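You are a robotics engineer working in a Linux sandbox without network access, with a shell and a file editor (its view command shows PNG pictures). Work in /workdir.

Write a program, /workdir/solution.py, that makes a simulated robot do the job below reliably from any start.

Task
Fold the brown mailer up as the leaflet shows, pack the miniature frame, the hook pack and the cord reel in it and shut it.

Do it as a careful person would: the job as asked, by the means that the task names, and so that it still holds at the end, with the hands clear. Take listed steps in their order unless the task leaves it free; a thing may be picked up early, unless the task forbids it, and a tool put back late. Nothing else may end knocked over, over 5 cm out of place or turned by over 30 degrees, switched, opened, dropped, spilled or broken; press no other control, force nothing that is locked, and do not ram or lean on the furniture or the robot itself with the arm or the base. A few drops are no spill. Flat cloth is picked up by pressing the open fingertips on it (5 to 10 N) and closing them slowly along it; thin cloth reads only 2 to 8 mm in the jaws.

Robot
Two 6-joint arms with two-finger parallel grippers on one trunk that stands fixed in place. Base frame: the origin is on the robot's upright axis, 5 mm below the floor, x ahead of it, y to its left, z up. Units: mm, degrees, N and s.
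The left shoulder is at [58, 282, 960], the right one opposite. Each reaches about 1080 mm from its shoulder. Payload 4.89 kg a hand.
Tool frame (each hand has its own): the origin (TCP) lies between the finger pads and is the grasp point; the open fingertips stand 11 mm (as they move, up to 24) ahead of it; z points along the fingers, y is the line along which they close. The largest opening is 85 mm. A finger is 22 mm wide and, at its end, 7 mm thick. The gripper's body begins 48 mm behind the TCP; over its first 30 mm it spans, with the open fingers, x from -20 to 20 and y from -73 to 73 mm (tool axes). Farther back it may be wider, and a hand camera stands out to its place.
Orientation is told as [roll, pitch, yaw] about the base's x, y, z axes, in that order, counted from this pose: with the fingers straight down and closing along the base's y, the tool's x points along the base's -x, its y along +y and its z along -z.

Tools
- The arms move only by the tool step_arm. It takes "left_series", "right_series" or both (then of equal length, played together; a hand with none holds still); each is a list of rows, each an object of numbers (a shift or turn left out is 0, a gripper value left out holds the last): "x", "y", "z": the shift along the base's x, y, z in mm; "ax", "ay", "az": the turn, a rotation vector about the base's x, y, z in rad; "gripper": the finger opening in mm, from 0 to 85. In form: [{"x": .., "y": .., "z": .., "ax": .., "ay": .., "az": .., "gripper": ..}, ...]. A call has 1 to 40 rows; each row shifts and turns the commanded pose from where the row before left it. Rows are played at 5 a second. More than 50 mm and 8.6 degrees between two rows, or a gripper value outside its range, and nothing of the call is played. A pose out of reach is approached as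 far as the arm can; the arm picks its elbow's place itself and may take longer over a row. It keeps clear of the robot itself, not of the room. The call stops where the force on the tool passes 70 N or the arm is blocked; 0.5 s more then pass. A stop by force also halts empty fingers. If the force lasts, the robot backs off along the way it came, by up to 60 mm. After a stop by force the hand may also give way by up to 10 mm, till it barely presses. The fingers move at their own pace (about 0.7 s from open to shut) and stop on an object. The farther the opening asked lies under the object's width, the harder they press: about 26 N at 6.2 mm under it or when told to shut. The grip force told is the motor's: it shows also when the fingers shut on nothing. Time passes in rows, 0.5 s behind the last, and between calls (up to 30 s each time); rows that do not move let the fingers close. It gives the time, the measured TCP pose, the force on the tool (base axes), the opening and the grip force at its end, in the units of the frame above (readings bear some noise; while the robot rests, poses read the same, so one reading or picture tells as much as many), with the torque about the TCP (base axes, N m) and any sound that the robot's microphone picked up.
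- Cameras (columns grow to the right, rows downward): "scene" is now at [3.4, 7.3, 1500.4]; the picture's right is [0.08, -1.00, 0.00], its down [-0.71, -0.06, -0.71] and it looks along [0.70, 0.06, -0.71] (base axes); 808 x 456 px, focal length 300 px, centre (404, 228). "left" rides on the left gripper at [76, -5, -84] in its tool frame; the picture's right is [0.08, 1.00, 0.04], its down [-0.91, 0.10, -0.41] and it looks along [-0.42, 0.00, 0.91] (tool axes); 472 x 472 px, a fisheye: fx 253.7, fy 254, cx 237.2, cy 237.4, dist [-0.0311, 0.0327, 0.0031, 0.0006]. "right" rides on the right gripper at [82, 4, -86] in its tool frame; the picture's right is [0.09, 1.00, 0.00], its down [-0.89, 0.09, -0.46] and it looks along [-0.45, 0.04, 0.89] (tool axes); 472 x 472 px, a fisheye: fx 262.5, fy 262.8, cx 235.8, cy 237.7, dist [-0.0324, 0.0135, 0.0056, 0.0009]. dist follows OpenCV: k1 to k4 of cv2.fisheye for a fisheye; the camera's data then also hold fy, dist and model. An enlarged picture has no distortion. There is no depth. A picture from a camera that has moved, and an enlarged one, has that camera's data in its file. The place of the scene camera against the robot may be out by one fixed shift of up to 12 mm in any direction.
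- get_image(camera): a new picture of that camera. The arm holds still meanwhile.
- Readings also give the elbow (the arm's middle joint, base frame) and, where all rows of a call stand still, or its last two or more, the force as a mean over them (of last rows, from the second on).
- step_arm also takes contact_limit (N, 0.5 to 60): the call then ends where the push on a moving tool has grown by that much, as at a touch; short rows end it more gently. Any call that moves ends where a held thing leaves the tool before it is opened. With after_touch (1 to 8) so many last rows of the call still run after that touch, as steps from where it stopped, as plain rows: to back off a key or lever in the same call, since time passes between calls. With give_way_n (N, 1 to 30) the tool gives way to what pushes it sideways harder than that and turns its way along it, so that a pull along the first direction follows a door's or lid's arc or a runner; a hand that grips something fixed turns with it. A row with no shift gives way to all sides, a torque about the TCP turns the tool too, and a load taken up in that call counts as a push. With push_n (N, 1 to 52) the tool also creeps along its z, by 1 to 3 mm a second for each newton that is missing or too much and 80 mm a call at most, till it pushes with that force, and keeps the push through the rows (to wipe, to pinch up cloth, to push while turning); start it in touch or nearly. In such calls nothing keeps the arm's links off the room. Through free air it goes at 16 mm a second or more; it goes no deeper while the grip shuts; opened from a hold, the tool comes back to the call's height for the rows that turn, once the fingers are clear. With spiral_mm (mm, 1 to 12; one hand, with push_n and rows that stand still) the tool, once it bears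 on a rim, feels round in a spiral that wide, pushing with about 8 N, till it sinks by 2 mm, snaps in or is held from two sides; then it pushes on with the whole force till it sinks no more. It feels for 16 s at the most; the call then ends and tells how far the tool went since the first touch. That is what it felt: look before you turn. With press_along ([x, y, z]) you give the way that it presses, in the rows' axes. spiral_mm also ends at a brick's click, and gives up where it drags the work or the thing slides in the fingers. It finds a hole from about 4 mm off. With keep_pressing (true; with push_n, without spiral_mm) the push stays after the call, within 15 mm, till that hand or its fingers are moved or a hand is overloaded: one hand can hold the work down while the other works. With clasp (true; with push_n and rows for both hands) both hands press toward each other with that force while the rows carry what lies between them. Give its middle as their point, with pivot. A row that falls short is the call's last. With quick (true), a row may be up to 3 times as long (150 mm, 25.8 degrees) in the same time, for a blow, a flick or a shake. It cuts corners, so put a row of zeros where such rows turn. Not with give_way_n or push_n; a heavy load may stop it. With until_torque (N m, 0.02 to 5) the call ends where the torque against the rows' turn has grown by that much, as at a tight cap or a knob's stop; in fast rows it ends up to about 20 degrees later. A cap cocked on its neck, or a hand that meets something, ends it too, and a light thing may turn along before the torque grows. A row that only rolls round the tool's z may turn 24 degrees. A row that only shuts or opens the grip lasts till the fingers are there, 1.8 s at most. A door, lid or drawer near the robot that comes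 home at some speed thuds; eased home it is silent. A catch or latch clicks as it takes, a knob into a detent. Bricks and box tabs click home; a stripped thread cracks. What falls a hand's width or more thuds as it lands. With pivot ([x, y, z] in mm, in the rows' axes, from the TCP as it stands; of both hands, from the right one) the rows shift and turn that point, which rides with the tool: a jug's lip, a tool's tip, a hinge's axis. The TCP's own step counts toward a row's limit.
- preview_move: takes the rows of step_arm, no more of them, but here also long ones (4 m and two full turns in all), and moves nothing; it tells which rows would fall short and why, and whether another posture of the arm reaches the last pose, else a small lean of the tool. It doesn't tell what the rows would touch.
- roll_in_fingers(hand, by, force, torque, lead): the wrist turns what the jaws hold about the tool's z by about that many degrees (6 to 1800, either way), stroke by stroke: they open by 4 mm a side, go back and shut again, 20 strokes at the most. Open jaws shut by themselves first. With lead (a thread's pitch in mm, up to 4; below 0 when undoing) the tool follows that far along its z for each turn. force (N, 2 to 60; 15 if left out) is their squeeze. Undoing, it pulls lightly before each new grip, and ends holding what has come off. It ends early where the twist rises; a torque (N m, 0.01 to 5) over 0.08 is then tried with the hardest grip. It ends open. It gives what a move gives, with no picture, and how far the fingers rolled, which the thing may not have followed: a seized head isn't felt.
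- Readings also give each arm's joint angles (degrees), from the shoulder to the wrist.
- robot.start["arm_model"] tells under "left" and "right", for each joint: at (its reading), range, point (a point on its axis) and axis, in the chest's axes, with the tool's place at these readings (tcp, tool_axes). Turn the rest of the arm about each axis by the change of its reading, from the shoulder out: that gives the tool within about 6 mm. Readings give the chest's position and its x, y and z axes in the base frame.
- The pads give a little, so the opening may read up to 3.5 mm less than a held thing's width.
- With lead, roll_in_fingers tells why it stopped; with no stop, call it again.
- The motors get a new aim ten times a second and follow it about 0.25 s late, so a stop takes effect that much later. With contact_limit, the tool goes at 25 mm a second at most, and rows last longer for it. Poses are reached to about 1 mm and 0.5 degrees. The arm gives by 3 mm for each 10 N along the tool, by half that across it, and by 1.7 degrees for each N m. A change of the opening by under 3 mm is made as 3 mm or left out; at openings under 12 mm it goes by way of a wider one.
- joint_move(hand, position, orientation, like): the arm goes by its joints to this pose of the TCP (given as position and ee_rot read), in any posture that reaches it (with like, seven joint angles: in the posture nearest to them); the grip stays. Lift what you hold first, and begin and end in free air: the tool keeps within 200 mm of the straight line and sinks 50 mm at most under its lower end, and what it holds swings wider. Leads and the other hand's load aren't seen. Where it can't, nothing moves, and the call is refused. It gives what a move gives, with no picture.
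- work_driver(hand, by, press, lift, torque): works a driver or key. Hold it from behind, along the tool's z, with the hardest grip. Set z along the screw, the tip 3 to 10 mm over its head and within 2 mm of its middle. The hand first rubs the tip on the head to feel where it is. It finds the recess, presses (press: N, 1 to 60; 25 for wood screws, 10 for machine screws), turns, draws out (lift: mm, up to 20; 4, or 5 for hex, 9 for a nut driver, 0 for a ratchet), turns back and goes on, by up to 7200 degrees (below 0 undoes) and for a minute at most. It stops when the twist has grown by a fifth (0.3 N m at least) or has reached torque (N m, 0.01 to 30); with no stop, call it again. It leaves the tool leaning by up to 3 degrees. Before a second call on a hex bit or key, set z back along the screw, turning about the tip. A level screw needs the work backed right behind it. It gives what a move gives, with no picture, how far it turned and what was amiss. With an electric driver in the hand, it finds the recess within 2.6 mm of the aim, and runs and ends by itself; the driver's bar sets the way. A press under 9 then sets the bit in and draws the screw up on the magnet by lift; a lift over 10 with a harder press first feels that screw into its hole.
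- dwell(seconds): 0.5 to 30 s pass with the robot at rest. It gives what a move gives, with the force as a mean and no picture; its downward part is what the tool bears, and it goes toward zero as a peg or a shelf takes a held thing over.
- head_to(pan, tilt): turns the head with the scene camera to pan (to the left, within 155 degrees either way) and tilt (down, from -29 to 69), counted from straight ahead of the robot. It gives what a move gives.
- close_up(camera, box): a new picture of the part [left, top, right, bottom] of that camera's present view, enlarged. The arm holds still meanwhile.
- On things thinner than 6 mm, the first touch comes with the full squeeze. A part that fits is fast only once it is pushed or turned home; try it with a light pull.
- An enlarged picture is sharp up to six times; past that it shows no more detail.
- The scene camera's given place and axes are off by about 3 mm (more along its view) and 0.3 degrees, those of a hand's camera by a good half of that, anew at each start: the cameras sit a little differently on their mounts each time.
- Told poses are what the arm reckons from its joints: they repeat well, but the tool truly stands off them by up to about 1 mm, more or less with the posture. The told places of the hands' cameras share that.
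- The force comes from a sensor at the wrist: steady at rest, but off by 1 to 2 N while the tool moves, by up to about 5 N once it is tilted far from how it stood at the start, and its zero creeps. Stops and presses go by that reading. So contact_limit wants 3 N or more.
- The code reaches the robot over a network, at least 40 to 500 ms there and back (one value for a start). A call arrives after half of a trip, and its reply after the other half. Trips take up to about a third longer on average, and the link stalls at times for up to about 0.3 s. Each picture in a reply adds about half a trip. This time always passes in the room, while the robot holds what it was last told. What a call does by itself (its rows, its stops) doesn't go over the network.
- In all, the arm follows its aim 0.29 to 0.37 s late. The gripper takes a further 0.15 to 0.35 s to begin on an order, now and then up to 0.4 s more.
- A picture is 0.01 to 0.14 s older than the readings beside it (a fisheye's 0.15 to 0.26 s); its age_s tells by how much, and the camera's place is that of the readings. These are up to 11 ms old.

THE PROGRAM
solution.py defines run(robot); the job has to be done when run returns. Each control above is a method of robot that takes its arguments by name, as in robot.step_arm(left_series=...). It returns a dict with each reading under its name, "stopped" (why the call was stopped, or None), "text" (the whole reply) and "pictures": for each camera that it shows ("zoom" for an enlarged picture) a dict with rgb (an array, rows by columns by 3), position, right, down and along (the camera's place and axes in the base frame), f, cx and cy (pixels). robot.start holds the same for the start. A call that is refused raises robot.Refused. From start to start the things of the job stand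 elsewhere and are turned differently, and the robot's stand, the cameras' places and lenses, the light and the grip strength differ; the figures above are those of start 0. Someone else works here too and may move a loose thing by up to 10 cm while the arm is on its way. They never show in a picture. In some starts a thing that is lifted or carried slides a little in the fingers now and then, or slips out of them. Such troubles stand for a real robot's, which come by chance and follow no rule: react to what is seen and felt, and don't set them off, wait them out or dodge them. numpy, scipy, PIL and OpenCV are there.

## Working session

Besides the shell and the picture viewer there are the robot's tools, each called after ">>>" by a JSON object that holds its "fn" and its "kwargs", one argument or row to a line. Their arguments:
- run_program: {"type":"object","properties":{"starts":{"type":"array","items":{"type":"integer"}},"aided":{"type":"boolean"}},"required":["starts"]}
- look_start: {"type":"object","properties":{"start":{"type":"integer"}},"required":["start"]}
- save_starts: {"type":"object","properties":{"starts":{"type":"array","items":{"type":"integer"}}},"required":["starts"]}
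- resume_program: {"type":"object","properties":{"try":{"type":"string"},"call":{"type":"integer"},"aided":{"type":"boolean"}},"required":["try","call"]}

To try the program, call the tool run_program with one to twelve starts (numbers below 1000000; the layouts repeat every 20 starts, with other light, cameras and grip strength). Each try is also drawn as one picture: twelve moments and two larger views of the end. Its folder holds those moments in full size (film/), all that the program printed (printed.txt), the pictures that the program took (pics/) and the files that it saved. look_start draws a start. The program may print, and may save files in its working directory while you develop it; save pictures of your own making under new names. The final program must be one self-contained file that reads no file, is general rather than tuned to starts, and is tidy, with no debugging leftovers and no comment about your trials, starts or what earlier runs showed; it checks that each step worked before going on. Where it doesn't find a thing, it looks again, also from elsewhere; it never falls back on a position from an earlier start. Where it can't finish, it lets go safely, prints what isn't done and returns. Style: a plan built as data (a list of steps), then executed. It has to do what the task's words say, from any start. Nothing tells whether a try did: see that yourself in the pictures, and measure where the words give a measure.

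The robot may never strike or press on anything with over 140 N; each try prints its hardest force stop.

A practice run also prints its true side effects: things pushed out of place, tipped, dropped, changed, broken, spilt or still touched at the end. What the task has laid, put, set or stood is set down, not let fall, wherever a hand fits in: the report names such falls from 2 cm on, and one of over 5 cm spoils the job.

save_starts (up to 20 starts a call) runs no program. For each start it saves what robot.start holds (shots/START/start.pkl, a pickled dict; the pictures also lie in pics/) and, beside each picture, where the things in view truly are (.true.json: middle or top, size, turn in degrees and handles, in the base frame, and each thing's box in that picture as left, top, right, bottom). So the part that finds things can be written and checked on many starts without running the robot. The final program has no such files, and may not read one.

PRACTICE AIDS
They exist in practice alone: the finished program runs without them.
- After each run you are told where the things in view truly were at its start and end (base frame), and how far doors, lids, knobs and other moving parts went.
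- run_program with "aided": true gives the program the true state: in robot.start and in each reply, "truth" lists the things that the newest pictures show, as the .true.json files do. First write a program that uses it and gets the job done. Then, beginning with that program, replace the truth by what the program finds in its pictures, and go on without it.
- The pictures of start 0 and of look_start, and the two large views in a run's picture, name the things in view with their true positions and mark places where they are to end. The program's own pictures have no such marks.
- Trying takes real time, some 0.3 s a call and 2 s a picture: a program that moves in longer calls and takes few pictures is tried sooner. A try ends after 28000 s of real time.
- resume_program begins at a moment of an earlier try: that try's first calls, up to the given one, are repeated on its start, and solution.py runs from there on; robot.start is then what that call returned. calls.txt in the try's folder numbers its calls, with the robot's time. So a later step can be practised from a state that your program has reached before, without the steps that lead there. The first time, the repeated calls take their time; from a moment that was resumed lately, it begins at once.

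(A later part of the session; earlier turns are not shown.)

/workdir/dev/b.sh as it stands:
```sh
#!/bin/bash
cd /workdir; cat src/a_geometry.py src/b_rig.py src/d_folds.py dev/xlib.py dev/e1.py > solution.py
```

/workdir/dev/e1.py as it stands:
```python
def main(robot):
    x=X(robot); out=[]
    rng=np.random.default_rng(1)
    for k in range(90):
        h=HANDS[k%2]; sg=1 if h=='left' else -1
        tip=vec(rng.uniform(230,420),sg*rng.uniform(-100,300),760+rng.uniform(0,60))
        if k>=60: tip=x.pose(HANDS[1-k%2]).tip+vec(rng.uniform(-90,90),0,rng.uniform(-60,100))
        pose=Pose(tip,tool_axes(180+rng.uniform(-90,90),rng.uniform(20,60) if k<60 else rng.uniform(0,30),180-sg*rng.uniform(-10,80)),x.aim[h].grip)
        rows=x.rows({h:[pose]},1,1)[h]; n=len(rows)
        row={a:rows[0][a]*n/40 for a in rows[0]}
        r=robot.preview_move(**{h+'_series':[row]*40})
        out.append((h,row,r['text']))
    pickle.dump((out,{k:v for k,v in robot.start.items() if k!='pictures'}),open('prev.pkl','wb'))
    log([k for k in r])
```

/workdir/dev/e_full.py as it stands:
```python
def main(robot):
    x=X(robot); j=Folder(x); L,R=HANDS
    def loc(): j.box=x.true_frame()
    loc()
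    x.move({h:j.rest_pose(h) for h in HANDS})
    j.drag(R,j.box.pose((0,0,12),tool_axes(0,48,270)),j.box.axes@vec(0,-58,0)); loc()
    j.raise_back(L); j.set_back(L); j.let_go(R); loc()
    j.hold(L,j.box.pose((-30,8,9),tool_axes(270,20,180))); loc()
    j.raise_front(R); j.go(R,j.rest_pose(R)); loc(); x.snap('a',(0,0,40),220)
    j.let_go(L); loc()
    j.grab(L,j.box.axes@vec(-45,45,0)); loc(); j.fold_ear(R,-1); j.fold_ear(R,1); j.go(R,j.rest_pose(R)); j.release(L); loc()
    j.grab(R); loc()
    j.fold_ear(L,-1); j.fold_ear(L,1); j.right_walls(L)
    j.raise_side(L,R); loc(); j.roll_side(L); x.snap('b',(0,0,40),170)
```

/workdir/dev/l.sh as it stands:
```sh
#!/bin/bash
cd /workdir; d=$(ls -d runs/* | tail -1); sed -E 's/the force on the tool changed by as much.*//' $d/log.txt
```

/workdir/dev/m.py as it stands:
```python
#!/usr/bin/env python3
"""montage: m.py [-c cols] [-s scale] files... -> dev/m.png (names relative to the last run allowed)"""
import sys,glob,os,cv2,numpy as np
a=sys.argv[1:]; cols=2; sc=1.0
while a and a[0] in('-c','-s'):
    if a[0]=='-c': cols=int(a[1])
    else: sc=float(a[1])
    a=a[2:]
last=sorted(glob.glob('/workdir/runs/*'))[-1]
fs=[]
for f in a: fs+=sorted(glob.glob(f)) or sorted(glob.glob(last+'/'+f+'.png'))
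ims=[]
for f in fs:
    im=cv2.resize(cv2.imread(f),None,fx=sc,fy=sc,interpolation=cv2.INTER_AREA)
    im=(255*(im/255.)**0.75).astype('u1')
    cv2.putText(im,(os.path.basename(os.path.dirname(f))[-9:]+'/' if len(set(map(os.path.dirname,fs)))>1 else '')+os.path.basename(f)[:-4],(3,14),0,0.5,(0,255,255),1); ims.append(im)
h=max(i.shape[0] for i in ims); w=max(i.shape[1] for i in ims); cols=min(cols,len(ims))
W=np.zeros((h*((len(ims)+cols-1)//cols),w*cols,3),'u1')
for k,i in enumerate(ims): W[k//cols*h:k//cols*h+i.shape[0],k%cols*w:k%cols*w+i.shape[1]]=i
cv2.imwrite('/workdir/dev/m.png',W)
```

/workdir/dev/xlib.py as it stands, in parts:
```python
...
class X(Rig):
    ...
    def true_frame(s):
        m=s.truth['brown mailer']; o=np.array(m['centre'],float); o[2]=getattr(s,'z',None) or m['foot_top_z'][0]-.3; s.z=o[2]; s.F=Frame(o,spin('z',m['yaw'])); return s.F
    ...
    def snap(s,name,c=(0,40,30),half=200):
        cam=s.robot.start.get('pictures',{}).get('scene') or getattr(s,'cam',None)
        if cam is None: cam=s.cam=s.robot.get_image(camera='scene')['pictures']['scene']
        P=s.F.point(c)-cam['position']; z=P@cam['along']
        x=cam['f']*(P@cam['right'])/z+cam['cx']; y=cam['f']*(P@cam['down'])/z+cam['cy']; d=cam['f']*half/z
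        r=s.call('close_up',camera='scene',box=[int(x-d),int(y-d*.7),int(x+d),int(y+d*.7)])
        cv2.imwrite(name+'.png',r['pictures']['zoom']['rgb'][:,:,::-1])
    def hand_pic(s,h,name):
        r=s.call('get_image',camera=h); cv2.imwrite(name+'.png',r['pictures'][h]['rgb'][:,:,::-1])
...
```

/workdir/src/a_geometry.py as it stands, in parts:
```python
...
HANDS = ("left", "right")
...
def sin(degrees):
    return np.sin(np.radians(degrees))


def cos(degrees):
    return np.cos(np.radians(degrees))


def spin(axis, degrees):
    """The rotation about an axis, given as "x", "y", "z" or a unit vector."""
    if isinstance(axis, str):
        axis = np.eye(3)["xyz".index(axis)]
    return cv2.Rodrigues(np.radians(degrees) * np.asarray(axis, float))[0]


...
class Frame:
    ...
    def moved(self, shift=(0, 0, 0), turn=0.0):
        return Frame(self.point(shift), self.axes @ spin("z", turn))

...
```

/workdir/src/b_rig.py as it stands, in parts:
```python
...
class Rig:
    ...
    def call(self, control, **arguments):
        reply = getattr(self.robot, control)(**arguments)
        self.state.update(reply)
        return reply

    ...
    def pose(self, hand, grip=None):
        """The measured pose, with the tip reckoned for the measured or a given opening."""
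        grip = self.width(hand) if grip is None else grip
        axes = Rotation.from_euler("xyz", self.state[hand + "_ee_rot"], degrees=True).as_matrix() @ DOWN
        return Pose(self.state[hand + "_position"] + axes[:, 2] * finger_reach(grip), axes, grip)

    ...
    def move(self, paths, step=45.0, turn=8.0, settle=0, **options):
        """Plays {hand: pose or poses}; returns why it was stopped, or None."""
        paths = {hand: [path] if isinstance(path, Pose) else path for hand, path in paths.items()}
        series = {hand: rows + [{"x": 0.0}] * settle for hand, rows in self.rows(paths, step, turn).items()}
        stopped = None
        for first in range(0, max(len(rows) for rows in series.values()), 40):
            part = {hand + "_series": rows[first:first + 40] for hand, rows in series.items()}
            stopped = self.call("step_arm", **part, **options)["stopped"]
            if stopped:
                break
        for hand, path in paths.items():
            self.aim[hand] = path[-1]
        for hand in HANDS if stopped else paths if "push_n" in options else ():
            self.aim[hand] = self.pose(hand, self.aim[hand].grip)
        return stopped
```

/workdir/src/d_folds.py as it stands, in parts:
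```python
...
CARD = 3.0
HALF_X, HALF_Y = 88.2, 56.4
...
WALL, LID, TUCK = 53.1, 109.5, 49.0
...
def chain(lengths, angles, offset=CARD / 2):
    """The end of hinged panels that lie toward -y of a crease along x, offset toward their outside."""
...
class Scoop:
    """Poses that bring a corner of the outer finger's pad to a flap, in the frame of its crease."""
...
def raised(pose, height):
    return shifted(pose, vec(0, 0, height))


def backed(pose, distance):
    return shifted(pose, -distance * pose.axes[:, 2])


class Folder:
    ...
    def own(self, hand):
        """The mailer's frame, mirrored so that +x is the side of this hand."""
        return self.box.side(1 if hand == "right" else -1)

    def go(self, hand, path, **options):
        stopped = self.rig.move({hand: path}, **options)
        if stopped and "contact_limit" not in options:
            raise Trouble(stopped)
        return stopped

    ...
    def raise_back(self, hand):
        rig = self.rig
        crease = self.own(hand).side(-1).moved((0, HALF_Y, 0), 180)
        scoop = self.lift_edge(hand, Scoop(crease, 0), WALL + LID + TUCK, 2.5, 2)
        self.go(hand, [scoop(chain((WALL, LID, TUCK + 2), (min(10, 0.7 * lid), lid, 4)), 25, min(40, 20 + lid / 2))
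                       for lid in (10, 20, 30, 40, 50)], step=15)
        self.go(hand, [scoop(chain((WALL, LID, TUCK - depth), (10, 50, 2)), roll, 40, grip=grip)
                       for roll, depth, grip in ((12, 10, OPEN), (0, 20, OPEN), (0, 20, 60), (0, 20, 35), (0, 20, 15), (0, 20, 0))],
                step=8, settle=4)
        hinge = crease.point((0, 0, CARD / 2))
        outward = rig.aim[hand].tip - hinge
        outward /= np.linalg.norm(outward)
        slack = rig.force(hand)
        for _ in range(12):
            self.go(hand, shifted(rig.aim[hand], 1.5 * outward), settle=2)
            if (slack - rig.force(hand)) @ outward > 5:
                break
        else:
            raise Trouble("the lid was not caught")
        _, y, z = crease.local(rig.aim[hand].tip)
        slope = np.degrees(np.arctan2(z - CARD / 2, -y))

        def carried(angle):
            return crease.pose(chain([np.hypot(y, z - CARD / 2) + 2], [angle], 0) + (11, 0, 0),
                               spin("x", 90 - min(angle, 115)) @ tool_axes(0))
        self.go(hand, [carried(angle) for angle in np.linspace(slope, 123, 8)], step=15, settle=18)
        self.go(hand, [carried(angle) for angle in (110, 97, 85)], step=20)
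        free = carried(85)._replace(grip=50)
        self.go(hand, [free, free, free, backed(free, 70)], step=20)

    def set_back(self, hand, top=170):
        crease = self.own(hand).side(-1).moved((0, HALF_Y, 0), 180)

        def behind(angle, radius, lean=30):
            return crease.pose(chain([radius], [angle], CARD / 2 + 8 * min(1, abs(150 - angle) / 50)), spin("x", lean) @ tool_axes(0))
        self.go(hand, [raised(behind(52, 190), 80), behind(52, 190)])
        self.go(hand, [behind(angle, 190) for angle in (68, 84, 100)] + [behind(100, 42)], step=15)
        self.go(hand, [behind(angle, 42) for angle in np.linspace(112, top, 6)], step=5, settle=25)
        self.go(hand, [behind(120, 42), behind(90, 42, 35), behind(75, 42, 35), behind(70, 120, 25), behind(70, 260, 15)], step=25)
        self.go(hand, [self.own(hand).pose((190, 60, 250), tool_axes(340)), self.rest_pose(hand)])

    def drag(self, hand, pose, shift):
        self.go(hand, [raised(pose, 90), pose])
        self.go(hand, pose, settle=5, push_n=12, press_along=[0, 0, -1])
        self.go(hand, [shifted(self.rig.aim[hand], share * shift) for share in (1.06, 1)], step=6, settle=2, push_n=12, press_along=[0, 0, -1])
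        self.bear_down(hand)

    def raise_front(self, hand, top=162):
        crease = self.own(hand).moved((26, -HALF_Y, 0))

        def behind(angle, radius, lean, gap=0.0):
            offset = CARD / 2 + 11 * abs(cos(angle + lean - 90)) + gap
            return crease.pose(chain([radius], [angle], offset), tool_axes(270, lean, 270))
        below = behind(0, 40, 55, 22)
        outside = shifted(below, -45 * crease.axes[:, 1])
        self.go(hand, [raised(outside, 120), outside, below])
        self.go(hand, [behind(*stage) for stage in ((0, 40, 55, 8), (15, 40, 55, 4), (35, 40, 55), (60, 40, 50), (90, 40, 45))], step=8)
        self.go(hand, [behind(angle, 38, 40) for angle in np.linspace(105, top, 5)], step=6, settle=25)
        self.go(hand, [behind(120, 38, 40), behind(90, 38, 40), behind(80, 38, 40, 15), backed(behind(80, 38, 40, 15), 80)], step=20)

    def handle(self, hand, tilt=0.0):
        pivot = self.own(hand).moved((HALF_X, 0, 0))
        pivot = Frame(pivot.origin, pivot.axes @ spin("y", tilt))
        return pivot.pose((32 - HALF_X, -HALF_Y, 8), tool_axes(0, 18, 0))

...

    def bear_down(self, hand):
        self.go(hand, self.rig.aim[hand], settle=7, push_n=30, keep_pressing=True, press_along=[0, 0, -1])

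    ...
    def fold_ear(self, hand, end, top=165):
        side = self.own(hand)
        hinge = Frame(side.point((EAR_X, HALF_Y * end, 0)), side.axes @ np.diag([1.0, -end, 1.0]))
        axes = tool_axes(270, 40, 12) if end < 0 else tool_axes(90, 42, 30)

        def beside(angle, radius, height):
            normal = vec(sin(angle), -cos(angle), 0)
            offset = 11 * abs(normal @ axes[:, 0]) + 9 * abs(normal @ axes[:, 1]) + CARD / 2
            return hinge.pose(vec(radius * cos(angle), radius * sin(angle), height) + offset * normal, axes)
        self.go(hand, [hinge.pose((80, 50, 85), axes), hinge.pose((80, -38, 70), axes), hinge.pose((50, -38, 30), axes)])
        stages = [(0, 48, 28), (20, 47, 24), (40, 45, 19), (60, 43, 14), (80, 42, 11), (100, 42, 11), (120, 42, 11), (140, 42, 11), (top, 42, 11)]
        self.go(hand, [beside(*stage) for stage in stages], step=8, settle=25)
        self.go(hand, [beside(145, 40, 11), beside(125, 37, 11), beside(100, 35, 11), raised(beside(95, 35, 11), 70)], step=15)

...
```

>>> {"fn": "run_program", "kwargs": {
  "starts": [2],
  "aided": true
}}

```text
start 2: the program ran to its end; ended at 7 s after 90 calls; force stops 0; side effects: none; picture: runs/030_start2/film.png
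truly, at the start (base frame, mm): brown mailer middle [530.0, 49.0, 751.0], turned -65.0 degrees; miniature frame middle [613.0, 271.0, 757.0], turned -90.0 degrees; brown mailer inside top [534.0, 51.0, 752.0], turned -65.0 degrees; hook pack middle [934.0, -1.0, 758.0], turned -151.0 degrees; cord reel middle [673.0, -167.0, 758.0], turned 129.0 degrees; light switch rocker middle [902.0, 379.0, 1202.0], turned to 7.0 degrees (shut -7.0, open 7.0); brown mailer right inner wall middle [605.0, -109.0, 751.0], turned to 0.0 degrees (shut 90.0, open 0.0); brown mailer right wall top middle [592.0, -82.0, 751.0], turned to 0.0 degrees (shut 90.0, open 0.0); mailer leaflet middle [852.0, 287.0, 882.0], turned -43.0 degrees; brown mailer right outer wall middle [579.0, -55.0, 751.0], turned to -0.0 degrees (shut 90.0, open 0.0); brown mailer right back ear middle [651.0, -16.0, 751.0], turned to 0.0 degrees (shut 90.0, open 0.0); brown mailer right front ear middle [503.0, -85.0, 751.0], turned to -0.0 degrees (shut 90.0, open 0.0); brown mailer left lid wing middle [639.0, 206.0, 751.0], turned to 0.0 degrees (shut 90.0, open 0.0); brown mailer right lid wing middle [721.0, 32.0, 751.0], turned to 0.0 degrees (shut 90.0, open 0.0); brown mailer left back ear middle [557.0, 183.0, 751.0], turned to 0.0 degrees (shut 90.0, open 0.0); door lever middle [626.0, 685.0, 1030.0], turned to -0.0 degrees (shut 0.0, open 40.0)
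truly, at the end (base frame, mm): brown mailer middle [530.0, 49.0, 751.0], turned -65.0 degrees; miniature frame middle [613.0, 271.0, 757.0], turned -90.0 degrees; brown mailer inside top [534.0, 51.0, 752.0], turned -65.0 degrees; hook pack middle [934.0, -1.0, 758.0], turned -151.0 degrees; cord reel middle [673.0, -167.0, 758.0], turned 129.0 degrees; light switch rocker middle [902.0, 379.0, 1202.0], turned to 7.0 degrees (shut -7.0, open 7.0); brown mailer right inner wall middle [605.0, -109.0, 751.0], turned to 0.0 degrees (shut 90.0, open 0.0); brown mailer right wall top middle [592.0, -82.0, 751.0], turned to 0.0 degrees (shut 90.0, open 0.0); mailer leaflet middle [852.0, 287.0, 882.0], turned -43.0 degrees; brown mailer right outer wall middle [579.0, -55.0, 751.0], turned to -0.0 degrees (shut 90.0, open 0.0); brown mailer right back ear middle [651.0, -16.0, 751.0], turned to 0.0 degrees (shut 90.0, open 0.0); brown mailer right front ear middle [503.0, -85.0, 751.0], turned to -0.0 degrees (shut 90.0, open 0.0); brown mailer left lid wing middle [639.0, 206.0, 751.0], turned to 0.0 degrees (shut 90.0, open 0.0); brown mailer right lid wing middle [721.0, 32.0, 751.0], turned to 0.0 degrees (shut 90.0, open 0.0); brown mailer left back ear middle [557.0, 183.0, 751.0], turned to 0.0 degrees (shut 90.0, open 0.0); door lever middle [626.0, 685.0, 1030.0], turned to -0.0 degrees (shut 0.0, open 40.0)
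truly, parts that move: light switch rocker turns from -7 (shut) to 7 (open) degrees: 7 at the start, 7 to 7 on the way, 7 at the end; brown mailer right inner wall turns from 90 (shut) to 0 (open) degrees: 0 at the start, 0 to 0 on the way, 0 at the end; brown mailer right wall top turns from 90 (shut) to 0 (open) degrees: 0 at the start, 0 to 0 on the way, 0 at the end; brown mailer right outer wall turns from 90 (shut) to 0 (open) degrees: -0 at the start, -0 to -0 on the way, -0 at the end; brown mailer right back ear turns from 90 (shut) to 0 (open) degrees: 0 at the start, 0 to 0 on the way, 0 at the end; brown mailer right front ear turns from 90 (shut) to 0 (open) degrees: -0 at the start, -0 to -0 on the way, -0 at the end; brown mailer left lid wing turns from 90 (shut) to 0 (open) degrees: 0 at the start, 0 to 0 on the way, 0 at the end; brown mailer right lid wing turns from 90 (shut) to 0 (open) degrees: 0 at the start, 0 to 0 on the way, 0 at the end
```

```bash
cd /workdir && dev/l.sh | cut -c1-300; python3 - <<'E'
import pickle,glob,re,collections
out,s=pickle.load(open(sorted(glob.glob('runs/*'))[-1]+'/prev.pkl','rb'))
c=collections.Counter(re.sub(r'[-\d.]+','#',t)[:420] for h,r,t in out)
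for k,v in c.most_common(8): print(v,k)
print([t for h,r,t in out if 'row' in t][1][:700])
E
```

```text
['stopped', 'text', 'right hand would fall short', 'truth', 'pictures']
40 every row is in reach
3 right hand would fall short: row #, #, #, # (row #: the arm would meet the robot's body; short by # mm and # degrees; another posture of the arm reaches the last pose)
3 right hand would fall short: row # (row #: the arm would meet the robot's body; short by # mm and # degrees; no clear posture reaches the last pose from here; it does with the tool turned by [#, #, #] degrees about the base axes)
3 left hand would fall short: row #, #, #, #, #, # (row #: the arm would meet the other arm; short by # mm and # degrees; no clear posture reaches the last pose from here; it does with the tool turned by [#, #, #] degrees about the base axes)
3 right hand would fall short: row #, #, #, #, #, # (row #: joint # at its end (# is at the shoulder); short by # mm and # degrees; no clear posture reaches the last pose from here; it does with the tool turned by [#, #, #] degrees about the base axes)
3 left hand would fall short: row #, #, #, #, # (row #: the arm would meet the other arm; short by # mm and # degrees; no clear posture reaches the last pose from here; it does with the tool turned by [#, #, #] degrees about the base axes)
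3 right hand would fall short: row #, #, #, #, #, #, #, #, #, # (row #: joint # at its end (# is at the shoulder); short by # mm and # degrees; no clear posture reaches the last pose from here)
2 left hand would fall short: row #, #, #, #, #, #, #, #, # (row #: the arm would meet the robot's body; short by # mm and # degrees; no clear posture reaches the last pose from here; it does with the tool turned by [#, #, #] degrees about the base axes)
every row is in reach
```

```bash
cd /workdir && cat > dev/arm.py <<'E'
"""offline UR5e pair model: FK, IK by continuation, spheres for collision"""
import pickle,numpy as np,cv2
from scipy.spatial.transform import Rotation as Ro
M=pickle.load(open('/workdir/shots/2/start.pkl','rb'))['arm_model']; J=[0,1,3,4,5,6]
def rod(a,t):
    K=np.array([[0,-a[2],a[1]],[a[2],0,-a[0]],[-a[1],a[0],0]]); return np.eye(3)+np.sin(t)*K+(1-np.cos(t))*K@K
def seg(a,b,r,d=25):
    n=int(np.linalg.norm(b-a)/d)+2; return [np.r_[a+(b-a)*t,r] for t in np.linspace(0,1,n)]
def reach(g): return np.sqrt(57.5**2-(g/2-5.5)**2)-33
def hand_spheres(g):
    v=lambda *a:np.array(a,float); S=[]; t=reach(g)
    for s in(-1,1):
        for x in(-7,0,7): S+=seg(v(x,s*(g/2+4),t-4),v(x,s*(g/2+4),t-36),4,8)
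        for x in(-6,6): S+=seg(v(x,s*(g/2+9),t-30),v(x,s*(g/2+24),t-51),7.5,10)+seg(v(x,s*(g/2+24),t-51),v(x,s*56,-84),7.5,12)
        for x in(-13,0,13): S+=seg(v(x,s*(g/2+8),t-45),v(x,s*13,-78),6.5,12)
    S+=seg(v(0,-22,-68),v(0,22,-68),20,11)+seg(v(0,0,-108),v(0,0,-160),40,13)
    S+=[v(84,0,-100,26),v(60,0,-115,20),v(-40,-10,-78,16),v(-40,10,-78,16),v(-40,0,-100,16)]
    return np.array(S)
class Arm:
    def __init__(s,h):
        m=M[h]; s.h=h; s.at=np.array(m['at'])[J]; s.ax=np.array(m['axis'])[J]; s.ax/=np.linalg.norm(s.ax,axis=1)[:,None]; s.p=np.array(m['point'])[J]+(0,0,960); s.rng=np.array(m['range'])[J]
        s.tcp=np.array(m['tcp'])+(0,0,960); s.T=np.array(m['tool_axes']).T; s.q=s.at.copy()
        p=s.p; out=(p[0]-p[1])/138; e=p[2]-out*131; w=p[5]+(0,0,100); f=(w-p[4])/100
        s.sph={1:np.array(seg(p[1],e,50)+seg(p[1]-out*20,p[1]+out*100,60)),2:np.array(seg(p[2]-out*20,p[2]-out*140,55)+seg(p[2],p[3],38)),
               3:np.array(seg(p[3]+out*20,p[3]-out*120,40)),4:np.array(seg(p[4]-f*10,w+f*10,40)+seg(w+(0,0,20),w-(0,0,60),40)),0:np.array(seg(p[0]+(0,0,20),p[0]-(0,0,150),60))}
        s.hs={}
    def fk(s,q):
        R=np.eye(3); t=np.zeros(3); L=[]; A=[]; P=[]
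        for i in range(6):
            A.append(R@s.ax[i]); P.append(R@s.p[i]+t); r=rod(s.ax[i],np.radians(q[i]-s.at[i])); t=t+R@(s.p[i]-r@s.p[i]); R=R@r; L.append((R,t))
        s.L=L; s.A=np.array(A); s.P=np.array(P); return R@s.tcp+t,R@s.T
    def ik(s,p,T):
        q=s.q.copy()
        for k in range(25):
            c,R=s.fk(q); e=np.r_[p-c,200*cv2.Rodrigues(T@R.T)[0].ravel()]
            if np.linalg.norm(e)<1: break
            Jm=np.c_[np.cross(s.A,c-s.P),200*s.A].T
            dq=np.degrees(np.linalg.solve(Jm.T@Jm+25*np.eye(6),Jm.T@e)); q+=dq*min(1,25/abs(dq).max())
        s.q=q; s.c,s.R=c,R; return np.linalg.norm(e)
    def margin(s): return np.minimum(s.q-s.rng[:,0],s.rng[:,1]-s.q)
    def spheres(s,g):
        g=int(round(g/5)*5)
        if g not in s.hs: s.hs[g]=hand_spheres(g)
        o={k:np.c_[v[:,:3]@s.L[k][0].T+s.L[k][1],v[:,3]] for k,v in s.sph.items()}; v=s.hs[g]; o[5]=np.c_[v[:,:3]@s.R.T+s.c,v[:,3]]; return o
from scipy.spatial.distance import cdist
def gap(a,b): return (cdist(a[:,:3],b[:,:3])-a[:,3:]-b[:,3]).min()
def boxgap(S,lo,hi):
    d=np.maximum(np.array(lo)-S[:,:3],S[:,:3]-np.array(hi)); return (np.where(d.max(1)>0,np.linalg.norm(np.maximum(d,0),axis=1),d.max(1))-S[:,3]).min()
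E
python3 - <<'E'
import sys,re,glob; sys.path.insert(0,'dev')
from arm import *
out,st=pickle.load(open(sorted(glob.glob('runs/*'))[-1]+'/prev.pkl','rb'))
for h,row,t in out:
    m=re.search(r'\(row (\d+): ([^;]*);',t)
    if not m: continue
    a=Arm(h); o=Arm('left' if h=='right' else 'right'); o.ik(o.tcp,o.T); O=o.spheres(85)
    p,T=a.tcp.copy(),a.T
    for k in range(int(m[1])):
        p=p+[row[c] for c in 'xyz']; T=Ro.from_rotvec([row['a'+c] for c in 'xyz']).as_matrix()@T; a.ik(p,T)
    S=a.spheres(85)
    if 'other' in m[2]: print('other',min((round(gap(S[i],O[j])),i,j) for i in S for j in O))
    elif 'joint' in m[2]: print(m[2][:8],a.margin().round().min(),end='; ')
    else: print('\n',m[2][15:],h[0],'w1',a.P[3].round(),'w2',a.P[4].round(),'bench',min((round(boxgap(S[i],(-300,-600,0),(170,600,797))),i) for i in(2,3,4,5)),'self',min((round(gap(S[i],S[j])),i,j) for i in(3,4,5) for j in(0,1,2) if i-j>2),end='')
E
```

```text
 eet the robot's body l w1 [ 170.  448. 1023.] w2 [ 209.  327. 1023.] bench (146, 5) self (20, 4, 1)
 eet the robot's body l w1 [ 177.  405. 1021.] w2 [ 169.  279. 1021.] bench (88, 5) self (22, 4, 1)
 eet the robot's body l w1 [ 177.  414. 1033.] w2 [ 178.  287. 1033.] bench (126, 5) self (27, 4, 1)
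 eet the robot's body l w1 [ 162.  437. 1070.] w2 [ 191.  313. 1070.] bench (117, 5) self (37, 3, 0)
 eet the robot's body r w1 [ 176. -362. 1014.] w2 [ 125. -246. 1014.] bench (64, 5) self (30, 4, 1)
 eet the robot's body r w1 [ 207. -407.  970.] w2 [ 201. -280.  970.] bench (128, 4) self (39, 4, 1)
 eet the robot's body l w1 [ 172.  412. 1030.] w2 [ 171.  285. 1030.] bench (136, 5) self (22, 4, 1)
 eet the robot's body l w1 [ 188.  421. 1024.] w2 [ 196.  294. 1024.] bench (131, 5) self (33, 4, 1)
 eet the robot's body l w1 [ 197.  397. 1001.] w2 [ 182.  271. 1001.] bench (129, 5) self (35, 4, 1)
 eet the robot's body r w1 [ 193. -432.  988.] w2 [ 211. -306.  988.] bench (110, 5) self (26, 4, 1)
 eet the robot's body l w1 [ 145.  441. 1059.] w2 [ 186.  321. 1059.] bench (147, 5) self (19, 3, 0)
 eet the robot's body r w1 [ 180. -301.  863.] w2 [  94. -207.  863.] bench (2, 5) self (49, 4, 1)
 eet the robot's body l w1 [ 185.  417. 1014.] w2 [ 189.  290. 1014.] bench (104, 5) self (26, 4, 1)
 eet the robot's body l w1 [189. 378. 901.] w2 [156. 255. 901.] bench (56, 4) self (18, 4, 1)
 eet the robot's body r w1 [ 166. -429. 1054.] w2 [ 185. -304. 1054.] bench (135, 5) self (30, 3, 0)
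 eet the robot's body r w1 [ 207. -330.  858.] w2 [ 145. -219.  858.] bench (13, 4) self (34, 5, 2)
 eet the robot's body l w1 [266. 125. 857.] w2 [163.  50. 857.] bench (13, 4) self (77, 5, 2)
 eet the robot's body r w1 [ 172. -191.  953.] w2 [  60. -132.  953.] bench (-8, 5) self (55, 5, 2)
 eet the robot's body r w1 [ 200. -433.  939.] w2 [ 218. -307.  939.] bench (105, 3) self (33, 4, 1)
 eet the robot's body r w1 [ 196. -406. 1000.] w2 [ 190. -280. 1000.] bench (109, 5) self (33, 4, 1)
 eet the robot's body l w1 [ 191.  385. 1012.] w2 [ 164.  261. 1012.] bench (94, 5) self (35, 4, 1)
 eet the robot's body r w1 [161. -43. 912.] w2 [ 39.  -8. 912.] bench (-11, 5) self (41, 5, 2)
 eet the robot's body r w1 [ 189. -388. 1016.] w2 [ 165. -263. 1016.] bench (87, 5) self (33, 4, 1)
 eet the robot's body l w1 [ 174.  424. 1038.] w2 [ 186.  297. 1037.] bench (156, 5) self (27, 4, 1)other (-22, 5, 4)
joint 3  -23.0; joint 3  -22.0; other (-17, 5, 5)
joint 3  17.0; other (-14, 5, 5)
other (-26, 5, 5)
other (-35, 5, 5)
joint 3  -5.0; other (-26, 5, 5)
joint 3  16.0; other (-28, 5, 5)
joint 3  -23.0; other (-27, 5, 5)
other (-14, 4, 4)
joint 3  -24.0; other (-21, 5, 5)
joint 3  0.0; other (-32, 5, 5)
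joint 3  -24.0; other (-20, 5, 4)
other (-21, 5, 5)
joint 3  -4.0; other (-29, 5, 5)
other (-46, 5, 5)
joint 3  -24.0; 
```

```bash
cd /workdir
python3 - <<'E'
import sys,re,glob; sys.path.insert(0,'dev')
from arm import *
out,st=pickle.load(open('runs/030_start2/prev.pkl','rb'))
for h,row,t in out:
    m=re.search(r'\(row (\d+): ([^;]*);',t)
    if not m: continue
    a=Arm(h); o=Arm('left' if h=='right' else 'right'); o.ik(o.tcp,o.T); O=o.spheres(85)
    p,T=a.tcp.copy(),a.T
    for k in range(int(m[1])):
        p=p+[row[c] for c in 'xyz']; T=Ro.from_rotvec([row['a'+c] for c in 'xyz']).as_matrix()@T; a.ik(p,T)
    S=a.spheres(85)
    if 'joint' in m[2]: print(h[0],m[2][:8],a.q.round(),re.search('short by[^;]*',t)[0])
    if 'other' in m[2]: print('other nocam',round(gap(np.r_[S[5][:-5],S[4],S[3]],np.r_[O[5][:-5],O[4],O[3]])),re.search('short by[^;]*',t)[0][9:15],end='; ')
E
```

```text
other nocam -7 13.0 m; r joint 3  [ 41.  80. -21.  74.  93.  65.] short by 12.0 mm and 1.0 degrees
r joint 3  [ 40.  79. -20.  72.  88. 107.] short by 9.0 mm and 1.0 degrees
other nocam -16 3.0 mm; r joint 3  [42. 54. 19. 82. 90. 87.] short by 9.0 mm and 1.0 degrees
other nocam -8 8.0 mm; other nocam -3 3.0 mm; other nocam -16 12.0 m; r joint 3  [36. 63. -3. 63. 90. 74.] short by 7.0 mm and 1.0 degrees
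other nocam -13 12.0 m; r joint 3  [37. 60. 18. 86. 92.  0.] short by 13.0 mm and 1.0 degrees
other nocam -16 12.0 m; r joint 3  [ 42.  76. -21.  74. 100.   5.] short by 14.0 mm and 1.0 degrees
other nocam -27 6.0 mm; other nocam -14 13.0 m; r joint 3  [ 37.  77. -22.  59.  88. 103.] short by 13.0 mm and 2.0 degrees
other nocam -21 6.0 mm; r joint 3  [39. 61.  2. 73. 92.  5.] short by 8.0 mm and 1.0 degrees
other nocam -19 5.0 mm; r joint 3  [ 36.  74. -22.  58.  84.  88.] short by 14.0 mm and 2.0 degrees
other nocam 29 11.0 m; other nocam -21 11.0 m; r joint 3  [37. 67. -2. 79. 88. 92.] short by 7.0 mm and 1.0 degrees
other nocam -29 6.0 mm; other nocam -46 5.0 mm; r joint 3  [ 42.  74. -22.  62.  92.  86.] short by 12.0 mm and 1.0 degrees
```

```bash
cd /workdir && python3 - <<'E'
p='src/d_folds.py'; s=open(p).read()
a=s.index('    def raise_front'); b=s.index('    def handle')
s=s[:a]+'''    def raise_front(self, hand, top=142):
        scoop = Scoop(self.own(hand).moved((26, -HALF_Y, 0)), 180)

        def on_edge(angle, radius):
            return backed(scoop(chain([radius], [angle]), 0, 27, grip=60, corner=0), -14)

        def on_face(angle, offset=CARD / 2):
            return scoop(chain([38], [angle], offset), 0, 30, grip=60, corner=0)
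        self.go(hand, [raised(on_edge(0, WALL + 15), 100), on_edge(0, WALL + 15)])
        self.go(hand, [on_edge(angle, WALL - 2) for angle in (0, 15, 30, 45, 60)], step=6)
        self.go(hand, [on_face(angle) for angle in np.linspace(75, top, 5)], step=6, settle=20)
        self.go(hand, [on_face(110), on_face(85), on_face(70, 8), backed(on_face(70, 8), 70)], step=20)

'''+s[b:]
s=s.replace("hinge.pose((80, -38, 70), axes), hinge.pose((50, -38, 30), axes)])","hinge.pose((80, -55, 70), axes), hinge.pose((38, -55, 30), axes)])")
s=s.replace("stages = [(0, 48, 28),","stages = [(-25, 48, 28), (0, 48, 28),")
s=s.replace("def bear_down(self, hand):","def bear_down(self, hand, force=30):").replace("self.rig.aim[hand], settle=7, push_n=30","self.rig.aim[hand], settle=7, push_n=force")
s=s.replace('''push_n=12, press_along=[0, 0, -1])
        self.bear_down(hand)''','''push_n=12, press_along=[0, 0, -1])
        self.bear_down(hand, 40)''')
s=s.replace("np.linspace(slope, 123, 8)","np.linspace(slope, 112, 8)").replace("90 - min(angle, 115)","90 - min(angle, 98)").replace("(110, 97, 85)","(98, 85)")
s=s.replace("[raised(behind(52, 190), 80), behind(52, 190)]","[raised(behind(42, 225), 80), behind(42, 225), behind(42, 190)]").replace("for angle in (68, 84, 100)]","for angle in (55, 70, 85, 100)]")
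open(p,'w').write(s)
p='src/b_rig.py'; s=open(p).read()
s=s.replace('''            stopped = self.call("step_arm", **part, **options)["stopped"]
''','''            reply = self.call("step_arm", **part, **options)
            stopped = "out of reach" if "out of reach" in reply["text"] else reply["stopped"]
''')
open(p,'w').write(s)
E
cp dev/e_full.py dev/e1.py; sed -i 's/j.box.pose((0,0,12),tool_axes(0,48,270)),j.box.axes@vec(0,-58,0)/j.box.pose((0,-25,9),tool_axes(0,32,270)),j.box.axes@vec(0,-45,0)/; s/vec(-45,45,0)/vec(-20,70,0)/' dev/e1.py; dev/b.sh
```

```text
(no output)
```

>>> {"fn": "run_program", "kwargs": {
  "starts": [2],
  "aided": true
}}

```text
start 2: the program ran to its end; ended at 263 s after 92 calls; force stops 0; side effects: mailer front is still touched; picture: runs/031_start2/film.png
truly, at the start (base frame, mm): brown mailer middle [530.0, 49.0, 751.0], turned -65.0 degrees; miniature frame middle [613.0, 271.0, 757.0], turned -90.0 degrees; brown mailer inside top [534.0, 51.0, 752.0], turned -65.0 degrees; hook pack middle [934.0, -1.0, 758.0], turned -151.0 degrees; cord reel middle [673.0, -167.0, 758.0], turned 129.0 degrees; light switch rocker middle [902.0, 379.0, 1202.0], turned to 7.0 degrees (shut -7.0, open 7.0); brown mailer right inner wall middle [605.0, -109.0, 751.0], turned to 0.0 degrees (shut 90.0, open 0.0); brown mailer right wall top middle [592.0, -82.0, 751.0], turned to 0.0 degrees (shut 90.0, open 0.0); mailer leaflet middle [852.0, 287.0, 882.0], turned -43.0 degrees; brown mailer right outer wall middle [579.0, -55.0, 751.0], turned to -0.0 degrees (shut 90.0, open 0.0); brown mailer right back ear middle [651.0, -16.0, 751.0], turned to 0.0 degrees (shut 90.0, open 0.0); brown mailer right front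 ear middle [503.0, -85.0, 751.0], turned to -0.0 degrees (shut 90.0, open 0.0); brown mailer left lid wing middle [639.0, 206.0, 751.0], turned to 0.0 degrees (shut 90.0, open 0.0); brown mailer right lid wing middle [721.0, 32.0, 751.0], turned to 0.0 degrees (shut 90.0, open 0.0); brown mailer left back ear middle [557.0, 183.0, 751.0], turned to 0.0 degrees (shut 90.0, open 0.0); door lever middle [626.0, 685.0, 1030.0], turned to -0.0 degrees (shut 0.0, open 40.0)
truly, at the end (base frame, mm): brown mailer middle [561.0, 87.0, 751.0], turned -65.0 degrees; miniature frame middle [614.0, 271.0, 757.0], turned -89.0 degrees; brown mailer inside top [565.0, 89.0, 752.0], turned -65.0 degrees; hook pack middle [934.0, -1.0, 758.0], turned -151.0 degrees; cord reel middle [673.0, -167.0, 758.0], turned 129.0 degrees; brown mailer front wall middle [510.0, 63.0, 777.0], turned to 89.7 degrees (shut 90.0, open 0.0); brown mailer right front ear middle [566.0, -1.0, 776.0], turned to 97.4 degrees (shut 90.0, open 0.0); brown mailer left inner wall middle [521.0, 175.0, 812.0], turned to 45.3 degrees (shut 90.0, open 0.0); brown mailer left wall top middle [511.0, 196.0, 796.0], turned to 53.3 degrees (shut 90.0, open 0.0); brown mailer left lid wing middle [594.0, 208.0, 856.0], turned to 1.4 degrees (shut 90.0, open 0.0); brown mailer left front ear middle [497.0, 151.0, 776.0], turned to 89.2 degrees (shut 90.0, open 0.0); brown mailer left back ear middle [556.0, 178.0, 777.0], turned to 89.1 degrees (shut 90.0, open 0.0); brown mailer right outer wall middle [609.0, -17.0, 751.0], turned to 0.9 degrees (shut 90.0, open 0.0); brown mailer left outer wall middle [518.0, 182.0, 772.0], turned to 51.7 degrees (shut 90.0, open 0.0); brown mailer right back ear middle [626.0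, 25.0, 777.0], turned to 92.3 degrees (shut 90.0, open 0.0); brown mailer lid middle [634.0, 120.0, 855.0], turned to -19.8 degrees (shut 90.0, open 0.0)
truly, parts that move: light switch rocker turns from -7 (shut) to 7 (open) degrees: 7 at the start, 7 to 7 on the way, 7 at the end; brown mailer right inner wall turns from 90 (shut) to 0 (open) degrees: 0 at the start, 0 to 0 on the way, -0 at the end; brown mailer right wall top turns from 90 (shut) to 0 (open) degrees: 0 at the start, 0 to 0.5 on the way, 0.5 at the end; brown mailer right outer wall turns from 90 (shut) to 0 (open) degrees: -0 at the start, -0 to 6.1 on the way, 0.9 at the end; brown mailer right back ear turns from 90 (shut) to 0 (open) degrees: 0 at the start, -69.2 to 157.7 on the way, 92.3 at the end; brown mailer right front ear turns from 90 (shut) to 0 (open) degrees: -0 at the start, -0 to 166.1 on the way, 97.4 at the end; brown mailer left lid wing turns from 90 (shut) to 0 (open) degrees: 0 at the start, 0 to 1.4 on the way, 1.4 at the end; brown mailer right lid wing turns from 90 (shut) to 0 (open) degrees: 0 at the start, 0 to 0 on the way, 0 at the end
```

```bash
cd /workdir && dev/l.sh | cut -c1-170
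```

```text
[1] main L(-171 -60 170|0 0 1|85) R(170 -60 170|0 0 0|85) box(0 0 2 y-65 t0) 
[2] drag R(-1 -25 9|1 0 0|0) 
[3] drag R(-1 -25 4|1 -1 12|0) 
[4] drag R(-1 -69 4|0 4 11|0) box(1 -39 2 y-65 t0) 
[5] bear_down R(-1 -69 3|1 -1 39|0) 
[7] lift_edge L(-16 233 3|1 -1 1|85) ['stopped in row 5 (left hand): 
edge 4.8 1.2 -6.5
[15] lift_edge L(-10 224 37|2 1 -1|85) B=4 lid=3 
[16] raise_back L(-10 148 175|1 1 0|85) B=34 lid=21 tuck=4 
[17] raise_back L(-12 175 131|2 1 -1|3) B=36 lid=17 tuck=-2 
[18] raise_back L(-12 176 131|1 -1 -1|3) 
[19] raise_back L(-11 176 132|0 -4 -4|3) B=37 lid=15 
[20] raise_back L(-11 -10 169|-2 5 -6|3) F=1 B=107 lid=7 tuck=-16 
[21] raise_back L(-11 72 180|-2 -1 -6|3) B=80 tuck=-3 
[22] raise_back L(-10 78 250|1 0 0|50) B=55 
[23] set_back L(1 204 120|1 0 0|0) 
[24] set_back L(0 59 44|1 1 5|0) B=95 lid=8 
[25] set_back L(0 20 18|-2 8 16|0) B=158 lid=-47 eLB=-69 eRB=-69 
[26] set_back L(0 20 18|-2 8 16|0) 
[27] set_back L(0 154 241|1 0 -1|0) B=89 lid=-20 eLB=-37 
[28] set_back L(-170 -61 169|1 0 1|0) eRB=-37 
[29] let_go R(-1 -31 85|1 1 -1|0) 
[30] let_go R(170 -60 170|0 -1 0|0) 
[31] hold L(-30 8 8|1 0 1|0) 
[32] hold L(-30 8 3|-4 -5 31|0) 
[33] raise_front R(26 -92 1|0 1 -1|60) 
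[34] raise_front R(26 -54 46|0 -5 1|61) F=49 B=88 box(-2 6 2 y-64 t0) 
[35] raise_front R(25 -3 42|2 -1 3|61) F=130 
[36] raise_front R(26 -87 110|0 0 -1|60) F=74 
[37] main R(170 -62 169|0 0 0|60) 
[38] snap 
[39] let_go L(-29 1 91|1 1 0|0) 
[40] let_go L(-170 -60 170|1 0 0|0) 
[41] grab L(-33 -56 8|0 0 1|50) 
[42] grab L(-32 -56 8|1 0 1|3) F=89 B=86 box(-2 1 2 y-64 t0) 
[43] grab L(-52 15 8|0 -1 0|3) box(-21 71 2 y-64 t0) 
[44] bear_down L(-52 15 7|-5 -6 31|3) 
[45] fold_ear R(123 -113 29|1 -2 0|0) 
[46] fold_ear R(48 -34 11|1 0 -1|0) eRF=166 
[47] fold_ear R(48 -34 11|1 0 -1|0) 
[48] fold_ear R(91 -22 80|1 -2 0|0) eRF=98 
[49] fold_ear R(123 110 30|1 0 0|0) 
[50] fold_ear R(49 32 11|2 -1 0|0) B=83 eRB=158 
[51] fold_ear R(49 32 11|1 -1 0|0) 
[52] fold_ear R(92 20 80|2 0 -1|0) eRB=92 
[53] main R(171 -61 169|0 -1 0|0) 
[54] ease L(-31 -57 6|1 -1 3|3) 
[55] release L(-31 -57 6|0 -2 4|40) F=74 eLB=-33 box(1 6 2 y-65 t0) 
[56] let_go L(-32 -57 105|1 -1 1|40) 
[57] let_go L(-169 -60 171|1 0 1|40) 
[58] grab R(33 -57 7|1 0 0|50) 
[59] grab R(33 -58 8|1 -1 0|3) F=89 lid=-21 
[60] bear_down R(33 -57 7|-3 -8 31|3) 
[61] fold_ear L(-122 -112 31|1 -1 1|0) 
[62] fold_ear L(-47 -32 12|1 0 1|0) eLF=164 
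[63] fold_ear L(-47 -32 12|1 0 1|0) 
[64] fold_ear L(-90 -21 82|1 -1 0|0) eLF=96 
[65] fold_ear L(-122 111 31|1 -1 2|0) 
[66] fold_ear L(-47 33 11|1 -2 2|0) B=85 eLB=160 
[67] fold_ear L(-47 33 11|1 -2 2|0) 
[68] fold_ear L(-91 20 81|1 -1 1|0) eLB=94 
[69] right_walls L(-112 118 106|1 -1 2|0) 
[70] right_walls L(-160 94 106|2 -1 1|0) B=90 wL=1 
[71] raise_side L(-190 -1 43|2 -1 2|85) 
[72] ease R(33 -56 6|1 0 2|3) 
[73] raise_side R(33 -57 16|1 -1 0|3) B=89 oR=6 box(1 0 14 y-65 t7) 
[74] raise_side L(-156 -1 42|1 -1 0|85) 
[75] snap 
[76] raise_side R(32 -57 7|1 -1 3|3) oL=8 oR=1 tL=4 iL=3 box(0 0 2 y-65 t0) 
[77] bear_down R(32 -56 7|0 -9 29|3) 
[78] raise_side L(-150 -1 70|1 0 0|85) oL=18 tL=8 iL=7 
[79] raise_side L(-130 -2 102|1 -1 0|85) oL=38 
[80] raise_side L(-116 -2 113|0 0 1|85) oL=48 
[81] raise_side L(-56 -1 75|-1 0 3|85) oL=90 tL=1 iL=1 
[82] raise_side L(-128 -2 151|2 -1 1|85) B=88 oL=49 
[83] roll_side L(-168 -2 64|1 -1 1|0) 
[84] roll_side L(-79 -1 59|1 -1 3|59) oL=90 tL=64 iL=13 
[85] roll_side L(-76 -1 28|2 0 5|32) eLF=95 tL=99 iL=40 
[86] roll_side L(-81 -2 25|3 -1 8|19) eLF=89 eLB=89 oL=89 tL=91 iL=71 
[87] roll_side L(-82 -1 25|4 -3 9|17) tL=84 iL=81 
[88] roll_side L(-82 -1 25|4 -3 10|17) 
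[89] roll_side L(-82 -1 25|3 -5 20|17) 
[90] roll_side L(-81 -3 26|2 1 0|24) tL=83 iL=76 
[91] roll_side L(-82 -2 95|0 0 0|24) lid=-20 oL=52 tL=53 iL=45 
[92] snap 
```

```bash
cd /workdir
cp dev/e1.py dev/e_full.py
cat > dev/e1.py <<'E'
def main(robot):
    x=X(robot); j=Folder(x); L,R=HANDS
    def loc(): j.box=x.true_frame()
    loc(); x.hand_pic(R,'r0')
    p=x.pose(L)
    x.aim[L]=x.pose(L,0.)
    for k in range(5):
        j.go(L,raised(x.aim[L],2),settle=2)
    ax=j.box.axes[:,1]
    for k in range(3):
        j.go(L,x.aim[L]._replace(axes=spin(ax,-4)@x.aim[L].axes),settle=2)
    x.hand_pic(R,'r1')
    for k in range(5):
        j.go(L,x.aim[L]._replace(axes=spin(ax,4)@x.aim[L].axes),settle=2)
    x.hand_pic(R,'r2'); x.hand_pic(L,'l2'); x.snap('a',(-40,0,30),110)
E
dev/b.sh
```

```text
(no output)
```

>>> {"fn": "resume_program", "kwargs": {
  "try": "031_start2",
  "call": 88,
  "aided": true
}}

```text
start 2: the program ran to its end; ended at 276 s after 19 calls; force stops 0; side effects: mailer is still touched; mailer front is still touched; mailer left side is still touched; mailer left inner is still touched; picture: runs/032_start2/film.png
truly, at the start (base frame, mm): brown mailer middle [530.0, 49.0, 751.0], turned -65.0 degrees; miniature frame middle [613.0, 271.0, 757.0], turned -90.0 degrees; brown mailer inside top [534.0, 51.0, 752.0], turned -65.0 degrees; hook pack middle [934.0, -1.0, 758.0], turned -151.0 degrees; cord reel middle [673.0, -167.0, 758.0], turned 129.0 degrees; light switch rocker middle [902.0, 379.0, 1202.0], turned to 7.0 degrees (shut -7.0, open 7.0); brown mailer right inner wall middle [605.0, -109.0, 751.0], turned to 0.0 degrees (shut 90.0, open 0.0); brown mailer right wall top middle [592.0, -82.0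, 751.0], turned to 0.0 degrees (shut 90.0, open 0.0); mailer leaflet middle [852.0, 287.0, 882.0], turned -43.0 degrees; brown mailer right outer wall middle [579.0, -55.0, 751.0], turned to -0.0 degrees (shut 90.0, open 0.0); brown mailer right back ear middle [651.0, -16.0, 751.0], turned to 0.0 degrees (shut 90.0, open 0.0); brown mailer right front ear middle [503.0, -85.0, 751.0], turned to -0.0 degrees (shut 90.0, open 0.0); brown mailer left lid wing middle [639.0, 206.0, 751.0], turned to 0.0 degrees (shut 90.0, open 0.0); brown mailer right lid wing middle [721.0, 32.0, 751.0], turned to 0.0 degrees (shut 90.0, open 0.0); brown mailer left back ear middle [557.0, 183.0, 751.0], turned to 0.0 degrees (shut 90.0, open 0.0); door lever middle [626.0, 685.0, 1030.0], turned to -0.0 degrees (shut 0.0, open 40.0)
truly, at the end (base frame, mm): brown mailer middle [563.0, 87.0, 754.0], turned -65.0 degrees; miniature frame middle [614.0, 271.0, 757.0], turned -89.0 degrees; brown mailer inside top [566.0, 89.0, 756.0], turned -65.0 degrees; hook pack middle [934.0, -1.0, 758.0], turned -151.0 degrees; brown mailer left wall top middle [527.0, 162.0, 810.0], turned to 69.8 degrees (shut 90.0, open 0.0); brown mailer left inner wall middle [529.0, 161.0, 785.0], turned to 110.2 degrees (shut 90.0, open 0.0); brown mailer left outer wall middle [526.0, 166.0, 783.0], turned to 90.5 degrees (shut 90.0, open 0.0); brown mailer left front ear middle [499.0, 151.0, 780.0], turned to 90.0 degrees (shut 90.0, open 0.0); brown mailer front wall middle [511.0, 63.0, 779.0], turned to 90.8 degrees (shut 90.0, open 0.0); brown mailer right front ear middle [568.0, -1.0, 776.0], turned to 97.4 degrees (shut 90.0, open 0.0); brown mailer right outer wall middle [610.0, -17.0, 752.0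], turned to 1.4 degrees (shut 90.0, open 0.0); brown mailer right back ear middle [627.0, 24.0, 779.0], turned to 92.3 degrees (shut 90.0, open 0.0); brown mailer left lid wing middle [595.0, 205.0, 863.0], turned to 1.4 degrees (shut 90.0, open 0.0); brown mailer back wall middle [615.0, 110.0, 782.0], turned to 87.3 degrees (shut 90.0, open 0.0); brown mailer right wall top middle [623.0, -45.0, 752.0], turned to 0.5 degrees (shut 90.0, open 0.0); brown mailer lid middle [635.0, 117.0, 859.0], turned to -20.1 degrees (shut 90.0, open 0.0)
truly, parts that move: light switch rocker turns from -7 (shut) to 7 (open) degrees: 7 at the start, 7 to 7 on the way, 7 at the end; brown mailer right inner wall turns from 90 (shut) to 0 (open) degrees: 0 at the start, 0 to 0 on the way, -0 at the end; brown mailer right wall top turns from 90 (shut) to 0 (open) degrees: 0 at the start, 0 to 0.5 on the way, 0.5 at the end; brown mailer right outer wall turns from 90 (shut) to 0 (open) degrees: -0 at the start, -0 to 6.1 on the way, 1.4 at the end; brown mailer right back ear turns from 90 (shut) to 0 (open) degrees: 0 at the start, -69.2 to 157.7 on the way, 92.3 at the end; brown mailer right front ear turns from 90 (shut) to 0 (open) degrees: -0 at the start, -0 to 166.1 on the way, 97.4 at the end; brown mailer left lid wing turns from 90 (shut) to 0 (open) degrees: 0 at the start, 0 to 1.4 on the way, 1.4 at the end; brown mailer right lid wing turns from 90 (shut) to 0 (open) degrees: 0 at the start, 0 to 0 on the way, 0 at the end
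```

```bash
cd /workdir && dev/l.sh | cut -c1-170; python3 dev/m.py -c 2 l2 a
```

```text
[1] hand_pic F=90 B=88 eLF=89 eRF=97 eLB=89 eRB=92 oL=89 oR=1 tL=84 iL=82 wL=1 box(0 0 2 y-65 t0) 
[2] main L(-82 -2 25|5 -2 4|17) iL=83 
[3] main L(-84 -1 25|3 -1 0|13) tL=72 iL=101 
[4] main L(-85 -1 26|0 -1 -3|9) oL=90 iL=109 
[5] main L(-85 -1 26|-2 2 -8|9) 
[6] main L(-85 -1 27|2 1 -10|9) tL=71 
[7] main L(-85 -1 27|3 0 -13|10) tL=69 iL=111 
[8] main L(-85 -1 27|6 -1 -14|12) tL=62 iL=113 
[9] main L(-84 -1 28|5 -1 -11|14) tL=55 iL=116 
[10] hand_pic 
[11] main L(-84 -1 27|3 -1 -10|12) tL=57 iL=118 
[12] main L(-86 -1 27|-1 1 -10|10) tL=61 
[13] main L(-85 -1 28|-3 1 -9|9) F=91 tL=64 iL=116 box(0 1 4 y-65 t1) 
[14] main L(-84 0 30|-5 2 -6|10) tL=66 iL=114 
[15] main L(-85 0 31|-9 3 -4|11) tL=70 iL=110 
[16] hand_pic 
[17] hand_pic 
[19] snap lid=-20 
```

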